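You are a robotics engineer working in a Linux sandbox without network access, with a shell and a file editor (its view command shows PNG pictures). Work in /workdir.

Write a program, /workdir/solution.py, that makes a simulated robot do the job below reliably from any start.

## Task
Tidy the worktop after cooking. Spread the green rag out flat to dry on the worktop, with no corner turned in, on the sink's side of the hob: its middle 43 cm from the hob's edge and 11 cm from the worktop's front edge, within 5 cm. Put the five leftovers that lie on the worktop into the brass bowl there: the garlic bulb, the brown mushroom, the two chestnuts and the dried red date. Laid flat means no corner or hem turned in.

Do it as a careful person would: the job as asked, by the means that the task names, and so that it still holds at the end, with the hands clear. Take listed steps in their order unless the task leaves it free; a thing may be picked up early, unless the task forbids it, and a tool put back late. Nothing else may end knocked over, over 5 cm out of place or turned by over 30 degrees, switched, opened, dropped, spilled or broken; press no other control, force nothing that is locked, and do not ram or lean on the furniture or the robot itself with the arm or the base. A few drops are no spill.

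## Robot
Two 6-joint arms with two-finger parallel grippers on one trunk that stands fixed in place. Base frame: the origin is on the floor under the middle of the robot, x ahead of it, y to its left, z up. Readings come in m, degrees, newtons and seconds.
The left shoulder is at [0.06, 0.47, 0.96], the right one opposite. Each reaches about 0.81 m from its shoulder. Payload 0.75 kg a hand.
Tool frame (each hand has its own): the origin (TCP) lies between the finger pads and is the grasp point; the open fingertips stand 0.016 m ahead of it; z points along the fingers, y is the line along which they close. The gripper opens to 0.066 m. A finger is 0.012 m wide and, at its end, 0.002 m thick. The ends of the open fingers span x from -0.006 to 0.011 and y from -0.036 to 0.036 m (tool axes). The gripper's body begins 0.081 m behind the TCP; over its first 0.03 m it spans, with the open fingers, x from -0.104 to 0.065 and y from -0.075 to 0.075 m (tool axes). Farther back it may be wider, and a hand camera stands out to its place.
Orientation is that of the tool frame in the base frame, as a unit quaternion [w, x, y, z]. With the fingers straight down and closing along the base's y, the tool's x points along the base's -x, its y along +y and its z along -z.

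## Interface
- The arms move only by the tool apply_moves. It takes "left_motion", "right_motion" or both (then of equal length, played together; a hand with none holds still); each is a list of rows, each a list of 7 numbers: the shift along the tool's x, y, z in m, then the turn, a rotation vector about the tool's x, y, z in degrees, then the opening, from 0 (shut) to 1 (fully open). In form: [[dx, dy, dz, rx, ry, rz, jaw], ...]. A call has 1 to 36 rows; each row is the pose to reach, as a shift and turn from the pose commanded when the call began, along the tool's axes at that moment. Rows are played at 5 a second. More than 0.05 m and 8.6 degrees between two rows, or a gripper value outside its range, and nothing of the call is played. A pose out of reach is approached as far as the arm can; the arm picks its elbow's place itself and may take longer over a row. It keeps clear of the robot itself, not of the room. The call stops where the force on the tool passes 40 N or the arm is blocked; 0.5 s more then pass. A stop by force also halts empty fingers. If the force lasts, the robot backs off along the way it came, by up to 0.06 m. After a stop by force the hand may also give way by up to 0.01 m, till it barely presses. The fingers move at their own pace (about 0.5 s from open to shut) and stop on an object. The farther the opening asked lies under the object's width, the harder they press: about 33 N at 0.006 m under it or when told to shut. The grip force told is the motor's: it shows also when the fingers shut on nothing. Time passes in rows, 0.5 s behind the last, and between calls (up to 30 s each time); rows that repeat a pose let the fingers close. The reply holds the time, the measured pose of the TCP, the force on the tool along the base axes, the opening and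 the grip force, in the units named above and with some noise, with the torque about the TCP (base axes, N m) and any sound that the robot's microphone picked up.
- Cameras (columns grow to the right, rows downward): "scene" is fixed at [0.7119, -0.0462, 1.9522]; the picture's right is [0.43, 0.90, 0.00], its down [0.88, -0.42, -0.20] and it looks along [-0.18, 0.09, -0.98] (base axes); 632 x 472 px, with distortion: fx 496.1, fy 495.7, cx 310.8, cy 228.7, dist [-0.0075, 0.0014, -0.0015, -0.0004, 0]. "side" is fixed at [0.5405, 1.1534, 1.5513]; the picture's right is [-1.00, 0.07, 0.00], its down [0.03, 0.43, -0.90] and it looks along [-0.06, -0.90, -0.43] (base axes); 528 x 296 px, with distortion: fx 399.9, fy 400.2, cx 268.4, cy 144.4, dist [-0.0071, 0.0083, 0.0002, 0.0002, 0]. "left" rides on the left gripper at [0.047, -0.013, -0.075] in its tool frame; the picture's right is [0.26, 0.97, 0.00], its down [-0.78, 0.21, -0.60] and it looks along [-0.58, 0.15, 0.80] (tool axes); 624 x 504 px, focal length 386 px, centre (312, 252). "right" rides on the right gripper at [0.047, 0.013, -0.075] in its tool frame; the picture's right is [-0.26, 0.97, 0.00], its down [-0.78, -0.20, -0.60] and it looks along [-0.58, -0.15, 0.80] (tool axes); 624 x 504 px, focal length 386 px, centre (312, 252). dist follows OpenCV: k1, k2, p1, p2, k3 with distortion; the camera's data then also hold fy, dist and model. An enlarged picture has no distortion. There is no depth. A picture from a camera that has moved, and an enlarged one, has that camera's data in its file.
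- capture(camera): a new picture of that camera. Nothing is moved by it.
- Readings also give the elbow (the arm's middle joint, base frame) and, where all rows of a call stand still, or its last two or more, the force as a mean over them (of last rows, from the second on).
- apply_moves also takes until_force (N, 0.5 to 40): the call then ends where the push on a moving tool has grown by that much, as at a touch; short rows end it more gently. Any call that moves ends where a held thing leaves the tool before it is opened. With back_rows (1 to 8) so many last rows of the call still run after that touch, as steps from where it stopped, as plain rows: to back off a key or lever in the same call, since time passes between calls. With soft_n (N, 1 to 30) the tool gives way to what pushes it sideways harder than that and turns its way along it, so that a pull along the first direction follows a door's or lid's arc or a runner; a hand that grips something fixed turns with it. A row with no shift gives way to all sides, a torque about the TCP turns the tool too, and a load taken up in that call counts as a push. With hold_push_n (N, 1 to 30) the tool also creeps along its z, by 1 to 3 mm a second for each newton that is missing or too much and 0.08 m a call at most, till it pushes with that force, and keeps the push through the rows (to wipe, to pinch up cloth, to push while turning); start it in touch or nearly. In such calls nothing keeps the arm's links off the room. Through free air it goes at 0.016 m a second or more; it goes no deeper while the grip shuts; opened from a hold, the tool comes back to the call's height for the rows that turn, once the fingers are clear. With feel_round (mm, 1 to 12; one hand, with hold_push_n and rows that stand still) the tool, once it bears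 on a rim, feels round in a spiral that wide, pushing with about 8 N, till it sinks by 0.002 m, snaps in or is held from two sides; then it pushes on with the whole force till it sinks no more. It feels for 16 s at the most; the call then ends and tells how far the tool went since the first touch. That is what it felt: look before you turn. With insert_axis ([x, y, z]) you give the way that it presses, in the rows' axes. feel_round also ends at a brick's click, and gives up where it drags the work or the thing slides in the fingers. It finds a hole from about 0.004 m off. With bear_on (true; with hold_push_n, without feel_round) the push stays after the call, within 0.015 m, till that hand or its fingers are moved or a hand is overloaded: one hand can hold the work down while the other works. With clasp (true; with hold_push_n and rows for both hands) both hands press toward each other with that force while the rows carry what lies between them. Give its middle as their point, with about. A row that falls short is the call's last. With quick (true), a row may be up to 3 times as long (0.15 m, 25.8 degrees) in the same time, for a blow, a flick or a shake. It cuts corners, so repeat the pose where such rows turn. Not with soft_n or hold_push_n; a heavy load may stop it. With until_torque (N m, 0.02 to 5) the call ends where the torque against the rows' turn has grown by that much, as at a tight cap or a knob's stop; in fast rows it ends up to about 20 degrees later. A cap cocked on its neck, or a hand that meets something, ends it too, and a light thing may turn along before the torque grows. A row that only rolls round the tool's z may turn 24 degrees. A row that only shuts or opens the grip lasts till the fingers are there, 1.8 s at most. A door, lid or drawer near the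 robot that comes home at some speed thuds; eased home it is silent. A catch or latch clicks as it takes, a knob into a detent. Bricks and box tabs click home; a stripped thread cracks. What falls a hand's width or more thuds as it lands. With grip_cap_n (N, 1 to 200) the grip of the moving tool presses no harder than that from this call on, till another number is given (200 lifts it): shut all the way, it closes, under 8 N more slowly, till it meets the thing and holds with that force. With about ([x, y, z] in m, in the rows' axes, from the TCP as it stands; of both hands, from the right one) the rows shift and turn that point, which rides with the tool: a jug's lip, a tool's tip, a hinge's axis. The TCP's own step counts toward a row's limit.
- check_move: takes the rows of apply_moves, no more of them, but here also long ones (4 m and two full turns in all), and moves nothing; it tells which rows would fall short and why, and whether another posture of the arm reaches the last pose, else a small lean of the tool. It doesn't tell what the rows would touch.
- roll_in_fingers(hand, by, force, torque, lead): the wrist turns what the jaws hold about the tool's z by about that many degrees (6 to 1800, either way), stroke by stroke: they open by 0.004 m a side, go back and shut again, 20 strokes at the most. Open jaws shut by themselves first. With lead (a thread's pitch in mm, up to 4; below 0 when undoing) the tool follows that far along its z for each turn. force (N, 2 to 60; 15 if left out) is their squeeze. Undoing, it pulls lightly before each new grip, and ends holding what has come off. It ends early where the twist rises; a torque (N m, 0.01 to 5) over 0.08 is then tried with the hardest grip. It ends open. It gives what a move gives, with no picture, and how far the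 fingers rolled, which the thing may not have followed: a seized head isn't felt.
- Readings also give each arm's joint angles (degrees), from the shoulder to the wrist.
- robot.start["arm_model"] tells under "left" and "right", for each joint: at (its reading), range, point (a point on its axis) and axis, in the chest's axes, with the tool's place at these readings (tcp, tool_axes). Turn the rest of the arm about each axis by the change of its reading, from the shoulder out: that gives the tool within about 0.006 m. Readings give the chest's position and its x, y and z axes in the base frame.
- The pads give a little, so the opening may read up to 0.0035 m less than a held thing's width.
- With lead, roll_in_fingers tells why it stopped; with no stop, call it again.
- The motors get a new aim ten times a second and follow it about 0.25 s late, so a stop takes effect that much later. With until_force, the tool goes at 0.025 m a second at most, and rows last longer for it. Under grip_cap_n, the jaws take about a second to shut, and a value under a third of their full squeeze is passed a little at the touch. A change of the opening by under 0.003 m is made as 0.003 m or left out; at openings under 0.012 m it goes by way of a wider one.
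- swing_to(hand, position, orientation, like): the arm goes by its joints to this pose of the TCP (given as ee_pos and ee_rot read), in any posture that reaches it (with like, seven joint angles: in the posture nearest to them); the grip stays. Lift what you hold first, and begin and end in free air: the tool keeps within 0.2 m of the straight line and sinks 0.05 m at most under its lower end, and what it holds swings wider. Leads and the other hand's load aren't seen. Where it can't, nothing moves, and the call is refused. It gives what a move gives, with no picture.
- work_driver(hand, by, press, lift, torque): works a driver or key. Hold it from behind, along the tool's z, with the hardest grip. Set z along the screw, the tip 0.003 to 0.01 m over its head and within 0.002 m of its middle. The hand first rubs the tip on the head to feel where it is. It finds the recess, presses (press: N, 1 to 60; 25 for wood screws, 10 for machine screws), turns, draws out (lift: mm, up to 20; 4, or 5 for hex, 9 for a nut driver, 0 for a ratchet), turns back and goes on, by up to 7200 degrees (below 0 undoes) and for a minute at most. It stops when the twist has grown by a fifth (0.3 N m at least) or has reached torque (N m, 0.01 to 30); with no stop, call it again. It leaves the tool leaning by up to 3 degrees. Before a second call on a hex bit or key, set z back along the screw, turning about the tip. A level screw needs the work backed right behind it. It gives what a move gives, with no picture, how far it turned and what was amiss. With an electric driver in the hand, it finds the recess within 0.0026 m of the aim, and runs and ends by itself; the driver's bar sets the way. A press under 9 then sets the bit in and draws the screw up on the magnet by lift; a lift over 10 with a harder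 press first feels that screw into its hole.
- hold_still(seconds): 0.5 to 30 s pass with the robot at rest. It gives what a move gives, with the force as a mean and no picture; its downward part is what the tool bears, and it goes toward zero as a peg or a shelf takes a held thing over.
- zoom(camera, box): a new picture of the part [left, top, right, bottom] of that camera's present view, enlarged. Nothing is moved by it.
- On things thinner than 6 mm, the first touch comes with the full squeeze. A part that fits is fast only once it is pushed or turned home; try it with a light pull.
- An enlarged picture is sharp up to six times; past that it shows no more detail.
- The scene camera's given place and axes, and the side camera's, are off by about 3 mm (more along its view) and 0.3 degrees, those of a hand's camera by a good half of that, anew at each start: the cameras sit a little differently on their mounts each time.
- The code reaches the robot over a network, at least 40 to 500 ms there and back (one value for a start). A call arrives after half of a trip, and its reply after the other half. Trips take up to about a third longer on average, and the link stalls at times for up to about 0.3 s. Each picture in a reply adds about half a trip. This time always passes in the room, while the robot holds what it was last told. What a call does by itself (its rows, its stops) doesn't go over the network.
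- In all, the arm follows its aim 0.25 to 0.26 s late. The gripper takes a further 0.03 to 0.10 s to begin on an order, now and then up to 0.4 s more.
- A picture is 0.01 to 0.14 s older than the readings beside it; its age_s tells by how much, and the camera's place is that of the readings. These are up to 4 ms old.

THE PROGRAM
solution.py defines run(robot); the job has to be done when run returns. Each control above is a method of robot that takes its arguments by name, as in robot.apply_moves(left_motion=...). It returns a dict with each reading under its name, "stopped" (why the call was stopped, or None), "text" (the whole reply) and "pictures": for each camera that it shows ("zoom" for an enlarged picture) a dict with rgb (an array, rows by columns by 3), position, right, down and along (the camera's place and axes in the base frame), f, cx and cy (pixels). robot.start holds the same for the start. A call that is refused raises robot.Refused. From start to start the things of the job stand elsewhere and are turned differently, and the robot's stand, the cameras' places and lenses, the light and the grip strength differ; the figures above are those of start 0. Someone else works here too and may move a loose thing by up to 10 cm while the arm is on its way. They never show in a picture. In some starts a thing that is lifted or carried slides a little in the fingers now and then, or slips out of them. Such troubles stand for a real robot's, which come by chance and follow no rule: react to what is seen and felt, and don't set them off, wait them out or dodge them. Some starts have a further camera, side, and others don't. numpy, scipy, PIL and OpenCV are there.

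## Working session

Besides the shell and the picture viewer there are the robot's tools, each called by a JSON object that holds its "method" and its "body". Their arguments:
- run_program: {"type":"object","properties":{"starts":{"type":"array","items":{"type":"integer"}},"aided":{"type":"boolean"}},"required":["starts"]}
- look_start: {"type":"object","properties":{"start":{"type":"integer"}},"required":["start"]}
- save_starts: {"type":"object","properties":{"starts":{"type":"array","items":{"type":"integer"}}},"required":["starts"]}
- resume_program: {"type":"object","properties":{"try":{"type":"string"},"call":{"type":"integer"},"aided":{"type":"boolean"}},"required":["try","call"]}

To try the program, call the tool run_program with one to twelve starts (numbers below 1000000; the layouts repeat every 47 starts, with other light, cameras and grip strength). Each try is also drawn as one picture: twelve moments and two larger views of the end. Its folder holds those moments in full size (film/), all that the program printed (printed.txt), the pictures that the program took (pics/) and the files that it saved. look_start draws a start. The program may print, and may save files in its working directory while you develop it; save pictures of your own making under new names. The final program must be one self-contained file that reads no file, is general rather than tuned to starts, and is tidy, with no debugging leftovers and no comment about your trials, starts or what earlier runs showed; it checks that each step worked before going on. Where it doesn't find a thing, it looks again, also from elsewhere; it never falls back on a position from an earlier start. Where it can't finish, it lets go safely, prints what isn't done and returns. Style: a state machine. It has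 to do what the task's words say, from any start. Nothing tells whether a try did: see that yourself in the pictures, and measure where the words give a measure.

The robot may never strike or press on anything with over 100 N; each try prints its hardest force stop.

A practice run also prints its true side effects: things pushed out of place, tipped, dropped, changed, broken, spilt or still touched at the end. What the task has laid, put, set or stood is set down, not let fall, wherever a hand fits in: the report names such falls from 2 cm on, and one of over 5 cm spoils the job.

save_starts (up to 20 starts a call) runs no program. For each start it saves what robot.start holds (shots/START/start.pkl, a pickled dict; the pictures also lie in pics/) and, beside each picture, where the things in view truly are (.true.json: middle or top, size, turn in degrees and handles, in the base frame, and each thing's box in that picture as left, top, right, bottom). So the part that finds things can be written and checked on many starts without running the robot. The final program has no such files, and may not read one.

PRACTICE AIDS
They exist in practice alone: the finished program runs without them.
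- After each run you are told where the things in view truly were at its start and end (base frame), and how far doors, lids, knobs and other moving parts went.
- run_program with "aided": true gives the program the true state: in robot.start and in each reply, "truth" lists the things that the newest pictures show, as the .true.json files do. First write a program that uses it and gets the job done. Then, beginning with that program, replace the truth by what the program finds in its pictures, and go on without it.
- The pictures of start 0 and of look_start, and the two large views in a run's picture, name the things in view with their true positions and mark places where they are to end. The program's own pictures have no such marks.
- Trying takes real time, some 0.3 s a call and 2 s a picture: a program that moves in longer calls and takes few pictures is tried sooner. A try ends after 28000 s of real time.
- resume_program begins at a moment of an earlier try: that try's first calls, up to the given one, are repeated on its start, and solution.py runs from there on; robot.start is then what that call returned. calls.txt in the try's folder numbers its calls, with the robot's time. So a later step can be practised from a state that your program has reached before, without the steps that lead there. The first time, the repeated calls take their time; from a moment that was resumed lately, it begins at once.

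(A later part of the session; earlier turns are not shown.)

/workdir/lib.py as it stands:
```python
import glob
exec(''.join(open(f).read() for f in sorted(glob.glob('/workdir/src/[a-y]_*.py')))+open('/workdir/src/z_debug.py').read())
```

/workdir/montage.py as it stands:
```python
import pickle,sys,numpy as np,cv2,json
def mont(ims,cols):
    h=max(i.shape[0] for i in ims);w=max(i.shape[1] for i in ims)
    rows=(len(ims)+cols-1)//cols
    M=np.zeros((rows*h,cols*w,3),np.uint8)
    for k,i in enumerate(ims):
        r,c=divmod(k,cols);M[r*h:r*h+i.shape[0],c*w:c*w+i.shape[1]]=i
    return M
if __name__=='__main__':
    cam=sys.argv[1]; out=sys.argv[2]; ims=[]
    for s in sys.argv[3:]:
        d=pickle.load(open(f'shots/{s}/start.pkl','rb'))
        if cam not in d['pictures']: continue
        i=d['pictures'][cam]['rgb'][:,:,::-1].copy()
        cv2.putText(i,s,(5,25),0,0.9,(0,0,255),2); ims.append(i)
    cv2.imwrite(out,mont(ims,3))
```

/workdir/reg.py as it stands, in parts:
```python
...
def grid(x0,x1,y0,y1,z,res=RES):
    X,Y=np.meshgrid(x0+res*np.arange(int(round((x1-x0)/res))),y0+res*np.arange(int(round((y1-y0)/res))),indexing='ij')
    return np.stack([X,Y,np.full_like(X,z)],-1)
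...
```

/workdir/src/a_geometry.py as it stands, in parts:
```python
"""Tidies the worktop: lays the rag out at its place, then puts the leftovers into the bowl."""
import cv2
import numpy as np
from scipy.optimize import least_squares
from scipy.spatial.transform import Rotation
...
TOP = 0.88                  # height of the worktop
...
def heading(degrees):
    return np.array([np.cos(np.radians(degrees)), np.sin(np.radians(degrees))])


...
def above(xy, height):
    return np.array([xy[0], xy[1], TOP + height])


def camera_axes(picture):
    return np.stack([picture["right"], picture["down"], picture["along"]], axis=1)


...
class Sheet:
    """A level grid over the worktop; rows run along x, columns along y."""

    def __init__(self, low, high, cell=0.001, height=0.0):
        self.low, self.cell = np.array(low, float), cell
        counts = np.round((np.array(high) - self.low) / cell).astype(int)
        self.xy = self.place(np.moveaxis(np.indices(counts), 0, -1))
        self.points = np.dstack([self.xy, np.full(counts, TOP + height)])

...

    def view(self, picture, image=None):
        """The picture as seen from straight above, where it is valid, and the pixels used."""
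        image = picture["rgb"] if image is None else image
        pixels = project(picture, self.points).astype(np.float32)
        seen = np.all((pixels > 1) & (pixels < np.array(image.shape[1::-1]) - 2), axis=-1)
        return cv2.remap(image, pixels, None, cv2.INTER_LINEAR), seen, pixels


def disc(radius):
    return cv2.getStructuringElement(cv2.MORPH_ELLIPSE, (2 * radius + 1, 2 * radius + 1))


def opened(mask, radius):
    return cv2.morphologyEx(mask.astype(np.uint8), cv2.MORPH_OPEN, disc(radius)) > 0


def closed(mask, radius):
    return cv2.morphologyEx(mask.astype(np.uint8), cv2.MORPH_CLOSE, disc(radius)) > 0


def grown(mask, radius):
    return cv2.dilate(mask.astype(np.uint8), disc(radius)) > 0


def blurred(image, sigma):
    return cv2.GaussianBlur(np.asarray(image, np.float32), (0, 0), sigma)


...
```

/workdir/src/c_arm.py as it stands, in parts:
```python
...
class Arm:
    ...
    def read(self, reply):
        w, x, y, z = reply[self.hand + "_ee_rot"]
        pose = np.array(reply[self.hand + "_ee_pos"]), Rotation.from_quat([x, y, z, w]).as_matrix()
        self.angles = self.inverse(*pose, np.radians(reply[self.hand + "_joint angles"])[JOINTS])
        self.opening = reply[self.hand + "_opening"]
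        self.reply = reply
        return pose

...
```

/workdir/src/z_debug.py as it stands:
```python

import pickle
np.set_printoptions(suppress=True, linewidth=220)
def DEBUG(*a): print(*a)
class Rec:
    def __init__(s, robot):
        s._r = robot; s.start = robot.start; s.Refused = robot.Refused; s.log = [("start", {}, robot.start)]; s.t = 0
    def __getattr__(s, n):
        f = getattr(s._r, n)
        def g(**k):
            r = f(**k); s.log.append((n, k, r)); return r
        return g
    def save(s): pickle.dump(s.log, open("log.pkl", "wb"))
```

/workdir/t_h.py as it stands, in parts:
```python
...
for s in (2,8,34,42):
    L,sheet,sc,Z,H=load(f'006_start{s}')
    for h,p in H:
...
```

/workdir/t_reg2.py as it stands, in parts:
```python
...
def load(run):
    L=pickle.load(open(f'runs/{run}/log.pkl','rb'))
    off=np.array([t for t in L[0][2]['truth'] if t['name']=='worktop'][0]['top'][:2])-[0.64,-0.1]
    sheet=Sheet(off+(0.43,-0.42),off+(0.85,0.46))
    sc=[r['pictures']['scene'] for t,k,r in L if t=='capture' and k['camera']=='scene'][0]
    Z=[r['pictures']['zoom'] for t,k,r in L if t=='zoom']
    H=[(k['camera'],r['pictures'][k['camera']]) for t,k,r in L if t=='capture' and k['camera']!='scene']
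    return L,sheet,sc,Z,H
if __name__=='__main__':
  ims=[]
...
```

```bash
cd /workdir && cat > t_col2.py <<'EOF'
from lib import *
import montage,pickle
D=pickle.load(open('v/mos.pkl','rb'))
ims=[]
def norm(rgb):
    sm=blurred(rgb,1);hi,lo=sm.max(-1),sm.min(-1);pale=lo>.8*hi
    glare=grown(pale&(hi>249),1)
    ok=pale&~glare;ok&=hi>np.percentile(hi[ok],50)
    white=np.median(sm[ok],0);n=sm/white;n[glare]=n[glare].mean(-1,keepdims=True);return n
for s,(im,low,cam,T) in D.items():
    n=norm(im);m=n.mean(-1).clip(.2)
    g=[t for t in T if 'garlic' in t['name']][0]['centre'];i,j=((np.array(g[:2])-low)*1000).astype(int)
    i=max(i,70);j=max(j,70)
    r=(n[...,0]-n[...,1])/m;b=(n[...,2]-n[...,1])/m
    tex=blurred(np.abs(blurred(m,.3)-blurred(m,2.5))/blurred(m,2.5),2)
    row=[im[...,::-1].astype(np.uint8)]+[cv2.cvtColor(np.clip(a,0,255).astype(np.uint8),cv2.COLOR_GRAY2BGR) for a in (128+1500*r,128+1500*b,128+1500*(r+.6*b),tex*4000)]
    ims+=[cv2.resize(a[i-70:i+70,j-70:j+110][::-1,::-1],None,fx=1.5,fy=1.5) for a in row]
cv2.imwrite('v/a.png',montage.mont(ims,5))
EOF
python3 t_col2.py
```

```text
(no output)
```

View /workdir/v/a.png

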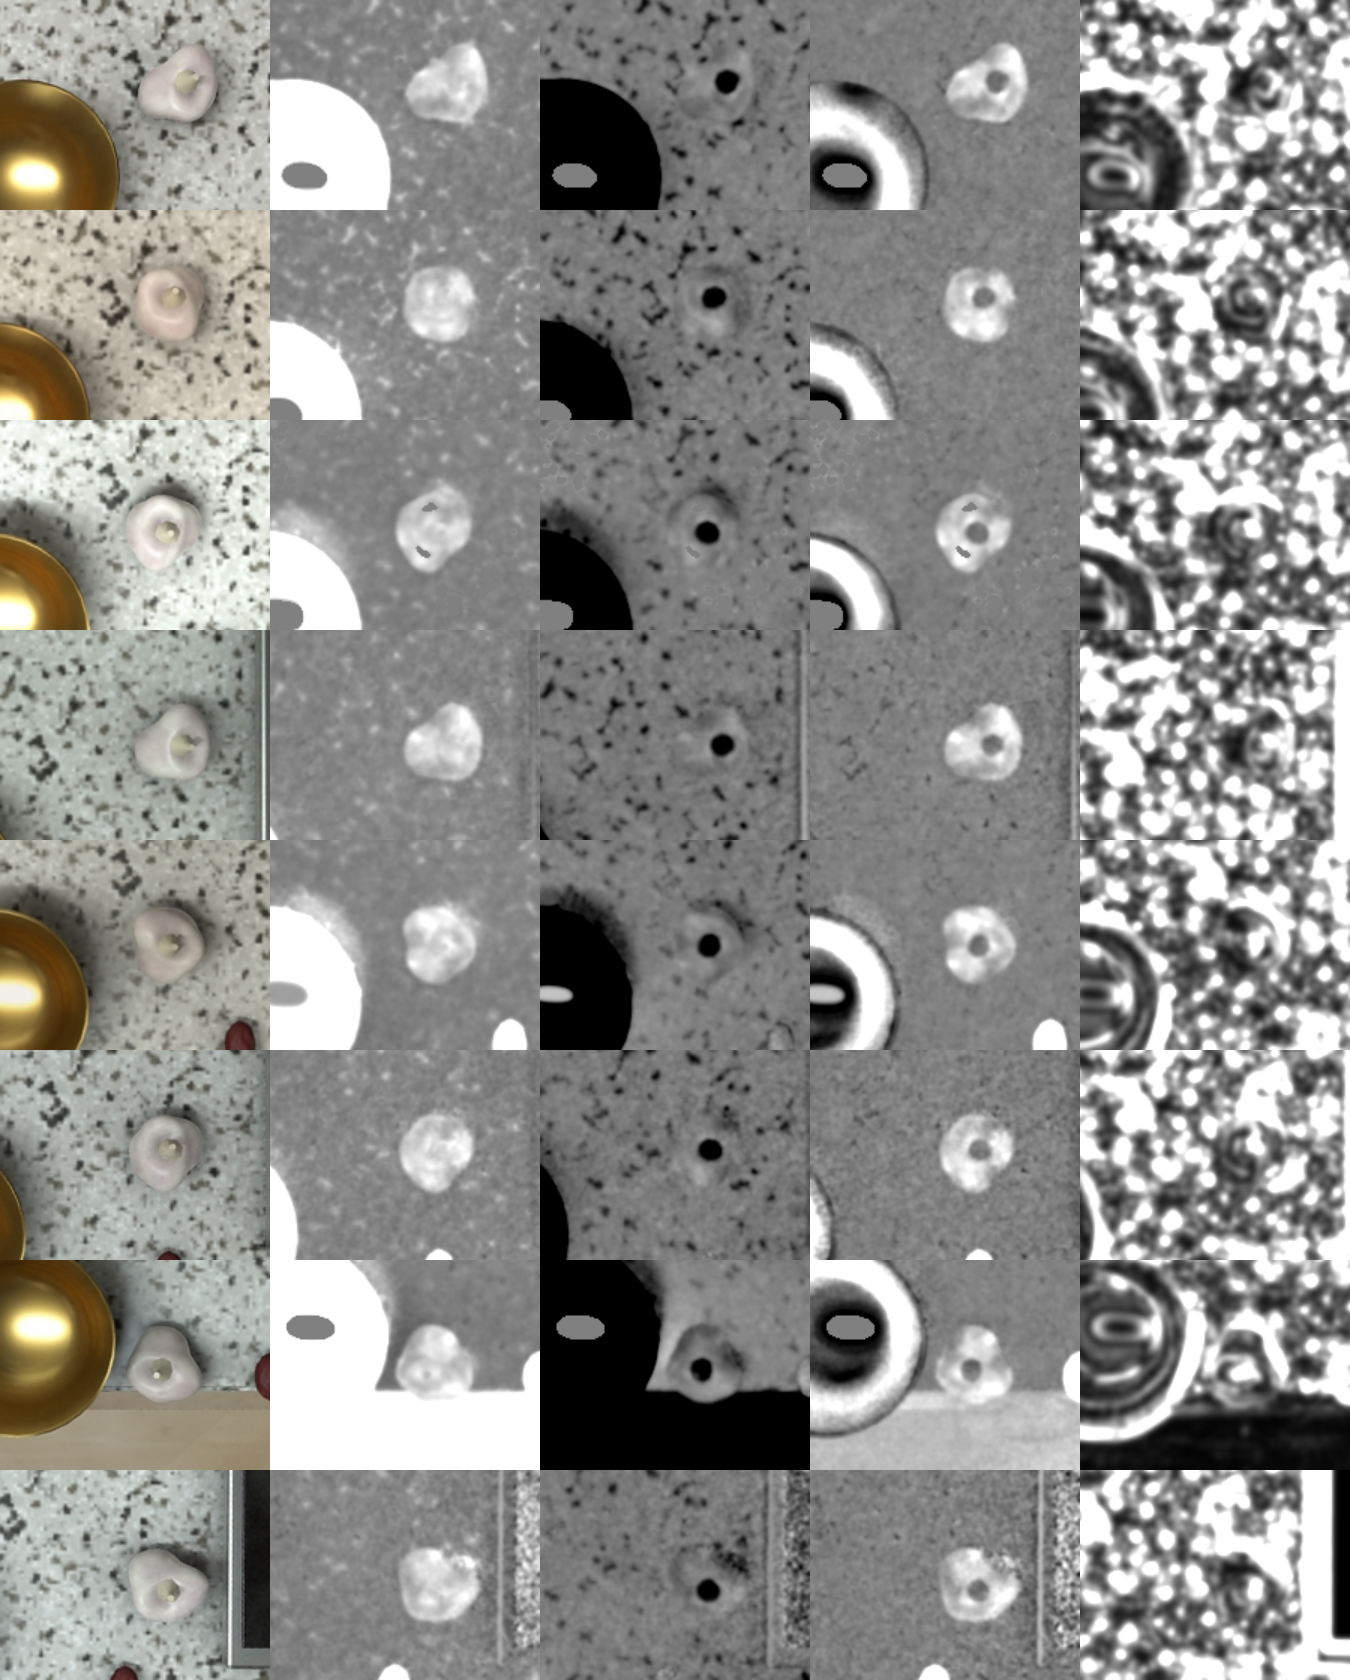

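```bash
cd /workdir && python3 - <<'EOF'
s=open('src/a_geometry.py').read()
s=s.replace('''import cv2
import numpy as np
''','''from dataclasses import dataclass, replace

import cv2
import numpy as np
''')
s=s.replace('''    def view(self, picture, image=None):
        """The picture as seen from straight above, where it is valid, and the pixels used."""
        image = picture["rgb"] if image is None else image
        pixels''','''    def read(self, grid, xy):
        """The values of a grid at these places; its rim stands for what lies beyond."""
        index = np.clip(self.index(xy), 0, np.array(grid.shape[:2]) - 1)
        return grid[index[..., 0], index[..., 1]]

    def filled(self, outline):
        mask = np.zeros(self.xy.shape[:2], np.uint8)
        return cv2.fillConvexPoly(mask, self.index(outline)[:, ::-1].astype(np.int32), 1) > 0

    def distances(self, xy):
        return np.linalg.norm(self.xy - xy, axis=-1)

    def view(self, picture, image):
        """An image of the picture's seen from straight above, where it is valid, and the pixels used."""
        pixels''')
s=s.replace("def __init__(self, low, high, cell=0.001, height=0.0):","def __init__(self, low, high, cell=0.001):").replace("np.full(counts, TOP + height)","np.full(counts, TOP)")
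s=s.replace('''def blurred(''','''def depths(mask):
    """How many cells deep each cell lies in a mask."""
    return cv2.distanceTransform(mask.astype(np.uint8), cv2.DIST_L2, cv2.DIST_MASK_PRECISE)


def largest(mask):
    count, labels, stats, _ = cv2.connectedComponentsWithStats(mask.astype(np.uint8))
    return labels == 1 + np.argmax(stats[1:, cv2.CC_STAT_AREA]) if count > 1 else mask


def best_match(mask, pattern):
    """The cell at which a pattern of weights gathers most of a mask, and how much."""
    score = cv2.filter2D(mask.astype(np.float32), -1, pattern.astype(np.float32), borderType=cv2.BORDER_CONSTANT)
    plateau = largest(score > score.max() - 0.03)
    return np.argwhere(plateau).mean(axis=0), score.max()


def blurred(''')
s=s.replace('''def camera_axes(''','''def circle(centre, radius, count=36):
    return centre + radius * heading(np.arange(count) * 360 / count).T


def hull(points):
    return cv2.convexHull(np.asarray(points, np.float32))[:, 0].astype(float)


def centroid(outline):
    moments = cv2.moments(np.float32(1000 * outline))
    return np.array([moments["m10"], moments["m01"]]) / moments["m00"] / 1000


def traced(outline, count):
    """Evenly spaced points round an outline."""
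    loop = np.vstack([outline, outline[:1]])
    way = np.r_[0, np.cumsum(np.linalg.norm(np.diff(loop, axis=0), axis=1))]
    return np.stack([np.interp(np.arange(count) * way[-1] / count, way, part) for part in loop.T], axis=1)


def camera_axes(''')
s=s.replace('''    return np.array([xy[0], xy[1], TOP + height])''','''    """The points that lie this high over places of the worktop."""
    return np.concatenate([xy, np.broadcast_to(TOP + np.asarray(height), np.shape(xy)[:-1])[..., None]], axis=-1)''')
open('src/a_geometry.py','w').write(s)
EOF
git mv 2>/dev/null; mv src/b_speckles.py src/c_speckles.py; mv src/c_arm.py src/d_arm.py
cat > src/b_sight.py <<'EOF'

# ---------------------------------------------------------------- what lies where

@dataclass(frozen=True)
class Kind:
    """What a sort of thing is like; radii and heights in metres."""
    name: str
    colour: str
    inner: float            # radius of a disc that fits into its outline
    outer: float            # radius of one that holds it
    waist: float            # height at which it is widest
    height: float
    count: int = 1


RAG = Kind("rag", "green", 0.05, 0.09, 0.002, 0.004)
BOWL = Kind("bowl", "brass", 0.062, 0.062, 0.056, 0.056)
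DATE = Kind("date", "red", 0.009, 0.018, 0.008, 0.017)
MUSHROOM = Kind("mushroom", "brown", 0.022, 0.028, 0.012, 0.015)
CHESTNUT = Kind("chestnut", "maroon", 0.013, 0.021, 0.009, 0.019, count=2)
GARLIC = Kind("garlic", "pink", 0.020, 0.030, 0.017, 0.040)
LEFTOVERS = (DATE, MUSHROOM, CHESTNUT, GARLIC)

RAG_FROM_HOB, RAG_FROM_FRONT = 0.43, 0.11
SLAB, HOB_RIM = 0.04, 0.011                             # the worktop's thickness, the hob frame's width
STEM_RADIUS, STEM_TOP = 0.006, 0.034                    # of the mushroom, lying on its cap
BOWL_INSIDE = ([0.026, 0.038, 0.048, 0.054, 0.059], [0.006, 0.012, 0.024, 0.037, 0.056])   # radii, heights


@dataclass(eq=False)
class Thing:
    kind: Kind
    outline: np.ndarray
    base: float = 0.0       # height of what it rests on
    stem: np.ndarray = None

    @property
    def centre(self):
        return centroid(self.outline)


class NotSeen(Exception):
    """Something that the job needs isn't in the pictures."""


def colour_masks(rgb):
    """Where an image shows each colour of the job, taken against the white of the worktop."""
    smooth = blurred(rgb, 1)
    high, low = smooth.max(axis=-1), smooth.min(axis=-1)
    pale = low > 0.8 * high
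    glare = grown(pale & (high > 249), 1)
    pale &= ~glare
    if pale.sum() < 1000:
        raise NotSeen("the worktop")
    balanced = smooth / np.median(smooth[pale & (high >= np.percentile(high[pale], 60))], axis=0)
    balanced[glare] = balanced[glare].mean(axis=-1, keepdims=True)
    hue, saturation, value = cv2.split(cv2.cvtColor(balanced, cv2.COLOR_RGB2HSV))
    hue = (hue + 60) % 360 - 60
    pinkness = blurred(balanced @ [1.0, -1.6, 0.6] / np.maximum(value, 0.2), 1)

    def tint(first, last, least, most=1.0):
        return (first <= hue) & (hue < last) & (least <= saturation) & (saturation <= most) & (value > 0.12)

    return {"green": tint(130, 175, 0.13, 0.5),
            "brass": tint(28, 52, 0.5),
            "red": tint(-20, 5, 0.28),
            "maroon": tint(5, 21, 0.22),
            "brown": tint(21, 32, 0.22, 0.5),
            "warm": tint(-20, 45, 0.2),
            "pink": (pinkness > 0.025) & (saturation < 0.14) & (value > 0.3),
            "plain": (saturation < 0.1) & (value > 0.6),
            "dark": (value < 0.3) & (saturation < 0.3)}


def mosaic(sheet, pictures):
    """Pictures from one place, seen from straight above; the sharpest prevails."""
    total, weights = 0.0, 1e-9
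    for picture in pictures:
        view, seen, _ = sheet.view(picture, picture["rgb"])
        weight = np.float32(picture["f"] / 1000) ** 6 * seen[..., None]
        total, weights = total + weight * view, weights + weight
    return total / weights


def fitted_line(along, across):
    """Offset and slope of the straight line that most of the points lie on."""
    first, second = np.triu_indices(len(along), len(along) // 4)
    slope = np.median((across[second] - across[first]) / (along[second] - along[first]))
    return np.median(across - slope * along), slope


class Worktop:
    """The corner between the worktop's front edge and the hob's edge, with the ways from it."""

    def __init__(self, picture):
        sheet = Sheet((0.35, -0.7), (0.85, 0.7), 0.002)
        masks = colour_masks(mosaic(sheet, [picture]))
        bare = largest(opened(closed(masks["plain"], 2), 5))
        columns = np.flatnonzero(bare.sum(axis=0) > 50)
        if len(columns) < 150:
            raise NotSeen("the worktop")
        offset, slope = fitted_line(sheet.xy[0, columns, 1], sheet.xy[bare[:, columns].argmax(axis=0), 0, 0])
        self.inward = np.array([1, -slope]) / np.hypot(1, slope)
        self.along = np.array([slope, 1]) / np.hypot(1, slope)
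        self.corner = np.array([offset, 0.0])
        depth, length = np.moveaxis(self.measured(sheet.xy), -1, 0)
        strip = (0.06 < depth) & (depth < 0.24)
        glass = largest(opened(masks["dark"] & strip, 15))
        if glass.sum() < 2000:
            raise NotSeen("the hob")
        side = np.sign(length[bare].mean() - length[glass].mean())
        self.along *= side
        self.corner += self.along * (np.percentile(side * length[glass], 99.5) + HOB_RIM)
        # A camera in front of the worktop sees its front face as well.
        eye = picture["position"]
        self.corner += self.inward * max(0, -self.measured(eye[:2])[0]) * SLAB / (eye[2] - TOP)

    def measured(self, xy):
        """How far places lie behind the front edge and from the hob."""
        return (xy - self.corner) @ np.array([self.inward, self.along]).T

    def place(self, depth, length):
        return self.corner + np.multiply.outer(depth, self.inward) + np.multiply.outer(length, self.along)

    def area(self, depths, lengths):
        return np.array([self.place(depth, length) for depth in depths for length in lengths])


class Scene:
    """The things that pictures taken from one place show on the worktop."""

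    def __init__(self, worktop, sheet, pictures):
        self.worktop, self.sheet, self.eye = worktop, sheet, pictures[0]["position"]
        self.masks = colour_masks(mosaic(sheet, pictures))
        self.on_top = worktop.measured(sheet.xy)[..., 0] > 0
        self.bowl, bowl_mask = self.find_bowl()
        self.rag, rag_mask = self.find_rag()
        self.bare = largest(opened(closed(self.masks["plain"], 5) | grown(rag_mask | bowl_mask, 10), 10)) & self.on_top
        zone = self.sheet.filled(hull(sheet.xy[self.bare])) & (depths(~self.bare) < 40)
        self.loose = self.find_leftovers(grown(zone, 12) & ~grown(bowl_mask, 1), lambda xy: 0.0)
        for thing in self.loose:
            self.bare |= grown(sheet.filled(thing.outline), 12) & self.on_top

    def true_places(self, xy, height):
        """Where points this high are, that seem to lie at these places of the worktop."""
        return xy + (self.eye[:2] - xy) * height / (self.eye[2] - TOP)

    def find_bowl(self):
        radius = BOWL.outer / (1 - BOWL.height / (self.eye[2] - TOP)) / self.sheet.cell
        reach = np.arange(-int(radius) - 6, int(radius) + 7)
        beyond = np.hypot(*np.meshgrid(reach, reach)) - radius
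        inside, outside = (-6 < beyond) & (beyond < 0), (0 <= beyond) & (beyond < 5)
        index, score = best_match(self.masks["brass"], inside / inside.sum() - outside / outside.sum())
        if score < 0.35:
            raise NotSeen("the bowl")
        seen_at = self.sheet.place(index)
        bowl = Thing(BOWL, circle(self.true_places(seen_at, BOWL.height), BOWL.outer))
        return bowl, self.sheet.distances(seen_at) < radius * self.sheet.cell + 0.001

    def find_rag(self):
        mask = largest(opened(self.masks["green"], 3))
        if mask.sum() < 3000:
            return None, mask
        return Thing(RAG, self.true_places(hull(self.sheet.xy[mask]), RAG.height)), mask

    def find_leftovers(self, zone, base_at):
        things, warm = [], opened(closed(self.masks["warm"] & self.on_top, 2), 3)
        for kind in LEFTOVERS:
            own = self.masks[kind.colour] & (self.on_top if kind is MUSHROOM else True)
            for _ in range(kind.count):
                pattern = disc(round(kind.inner / self.sheet.cell))
                index, share = best_match(own & zone, pattern / pattern.sum())
                if share < 0.4:
                    break
                near = self.sheet.distances(self.sheet.place(index)) < kind.outer + 0.003
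                body = largest(opened(closed((own | warm & (kind is CHESTNUT)) & near & zone, 3), 3))
                if body.sum() < 0.5 * pattern.sum():
                    break
                outline = hull(self.sheet.xy[body])
                base = base_at(centroid(outline))
                things.append(Thing(kind, self.true_places(outline, base + kind.waist), base))
                zone = zone & ~grown(self.sheet.filled(outline), 1)
        return things
EOF
cat > t_see.py <<'EOF'
from lib import *
import montage,time,json,sys
from t_reg2 import load
def draw(sc,pics,tag):
    im=mosaic(sc.sheet,pics).astype(np.uint8)[:,:,::-1].copy()
    im[~sc.bare]=im[~sc.bare]*.7+np.array([60,0,0])
    def poly(o,c,h):
        o=o+(o-sc.eye[:2])*h/(sc.eye[2]-TOP-h)
        cv2.polylines(im,[sc.sheet.index(o)[:,::-1].astype(np.int32)],True,c,1)
    for t in [sc.bowl,sc.rag]+sc.loose+getattr(sc,'gathered',[]):
        if t is not None:
            poly(t.outline,{'date':(255,255,0),'chestnut':(0,255,255),'mushroom':(255,0,0),'garlic':(0,0,255)}.get(t.kind.name,(0,255,0)),t.base+t.kind.waist)
            if t.stem is not None: poly(circle(t.stem,.006),(0,0,255),STEM_TOP)
    poly(sc.worktop.area((0,.3),(0,.7))[[0,1,3,2]],(255,0,255),0)
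    im=im[::-1,::-1].copy();cv2.putText(im,str(tag),(5,25),0,0.9,(0,0,255),2);return im
def see(pics):
    W=Worktop(pics[0]);a=W.area((-.04,.33),(-.07,.8));sheet=Sheet(a.min(0),a.max(0));return Scene(W,sheet,pics)
def compare(sc,T,tag):
    off=np.array([t for t in T if t['name']=='worktop'][0]['top'][:2])-[0.64,-0.1]
    tr=lambda n:[np.array(t['centre'][:2]) for t in T if n in t['name']]
    bias=sc.rag.centre-tr('rag')[0];o=f"{tag} bias {(bias*1000).round()} corner {((sc.worktop.corner-bias-off-[.47,-.34])*1000).round()} ang {np.degrees(sc.worktop.inward[1]):.1f} "
    for t in [sc.bowl]+sc.loose:
        d=[t.centre-bias-c for c in tr(t.kind.name.replace('date','juj').replace('bowl','brass'))];d=min(d,key=np.linalg.norm) if d else np.zeros(2)+.099
        o+=f" {t.kind.name[:4]} {(d*1000).round().astype(int)} {np.round(cv2.minAreaRect(np.float32(t.outline*1000))[1]).astype(int)}"
    print(o+('' if len(sc.loose)==5 else '  MISSING'))
if __name__=='__main__':
    ims=[]
    if sys.argv[1]=='z':
        for s in (2,5,8,14,18,26,34,42):
            L,sheet,pic,Z,H=load(f'006_start{s}');t=time.time();sc=see([pic]+Z);compare(sc,L[0][2]['truth'],s);ims.append(draw(sc,[pic]+Z,s))
        print(time.time()-t)
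    else:
        for s in sys.argv[1:]:
            d=pickle.load(open(f'shots/{s}/start.pkl','rb'));T=json.load(open(glob.glob(f'shots/{s}/pics/*scene.true.json')[0]))['things'];pics=[d['pictures']['scene']]
            try: sc=see(pics);compare(sc,T,s);ims.append(draw(sc,pics,s))
            except Exception as e: print(s,repr(e))
    cv2.imwrite('v/a.png',montage.mont(ims[:8],2))
EOF
python3 t_see.py z
```

```text
2 bias [ 5. -4.] corner [16. -7.] ang 0.9  bowl [0 0] [124 124] date [ 0 -1] [19 29] mush [ 1 -1] [50 50] ches [1 0] [26 26] ches [1 0] [21 31] garl [ 1 -3] [48 52]
5 bias [3. 1.] corner [  7. -12.] ang -0.0  bowl [-2 -2] [124 124] date [-1 -3] [28 18] mush [-1 -2] [49 49] ches [ 1 -1] [30 21] ches [ 1 -2] [21 30] garl [-1 -1] [45 47]
8 bias [ -0. -36.] corner [   6. -127.] ang 0.6  bowl [-4 37] [124 124] date [-2 38] [18 28] mush [-4 37] [49 49] ches [-5 36] [25 26] ches [ -4 -19] [25 26] garl [-3 40] [43 46]
14 bias [-5. -5.] corner [11. -7.] ang 0.4  bowl [0 2] [124 124] date [1 2] [28 18] mush [0 1] [48 49] ches [1 0] [25 25] ches [1 1] [24 25] garl [-2  0] [49 48]
18 bias [2. 2.] corner [ 8. -7.] ang -0.0  bowl [-1 -1] [124 124] date [-1 -1] [18 28] mush [ 0 -1] [50 51] ches [ 1 -1] [22 30] ches [ 0 -1] [25 25] garl [-1 -3] [49 46]
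26 bias [ 1. -2.] corner [10. -6.] ang 0.3  bowl [0 1] [124 124] date [1 1] [19 28] mush [0 0] [50 50] ches [1 0] [25 26] ches [1 0] [25 26] garl [1 3] [44 47]
34 bias [ 10. -20.] corner [   8. -105.] ang 0.4  bowl [-3 17] [124 124] date [-1 17] [22 23] mush [-2 17] [50 49] ches [-2 17] [32 23] ches [-2 17] [25 27] garl [-4 18] [49 47]
42 bias [  5. -30.] corner [  -4. -116.] ang -0.2  bowl [-8 31] [124 124] date [-9 32] [18 29] mush [-7 31] [49 50] ches [-6 32] [23 31] ches [ -6 -24] [25 27] garl [-11  31] [51 45]
0.35054922103881836
```

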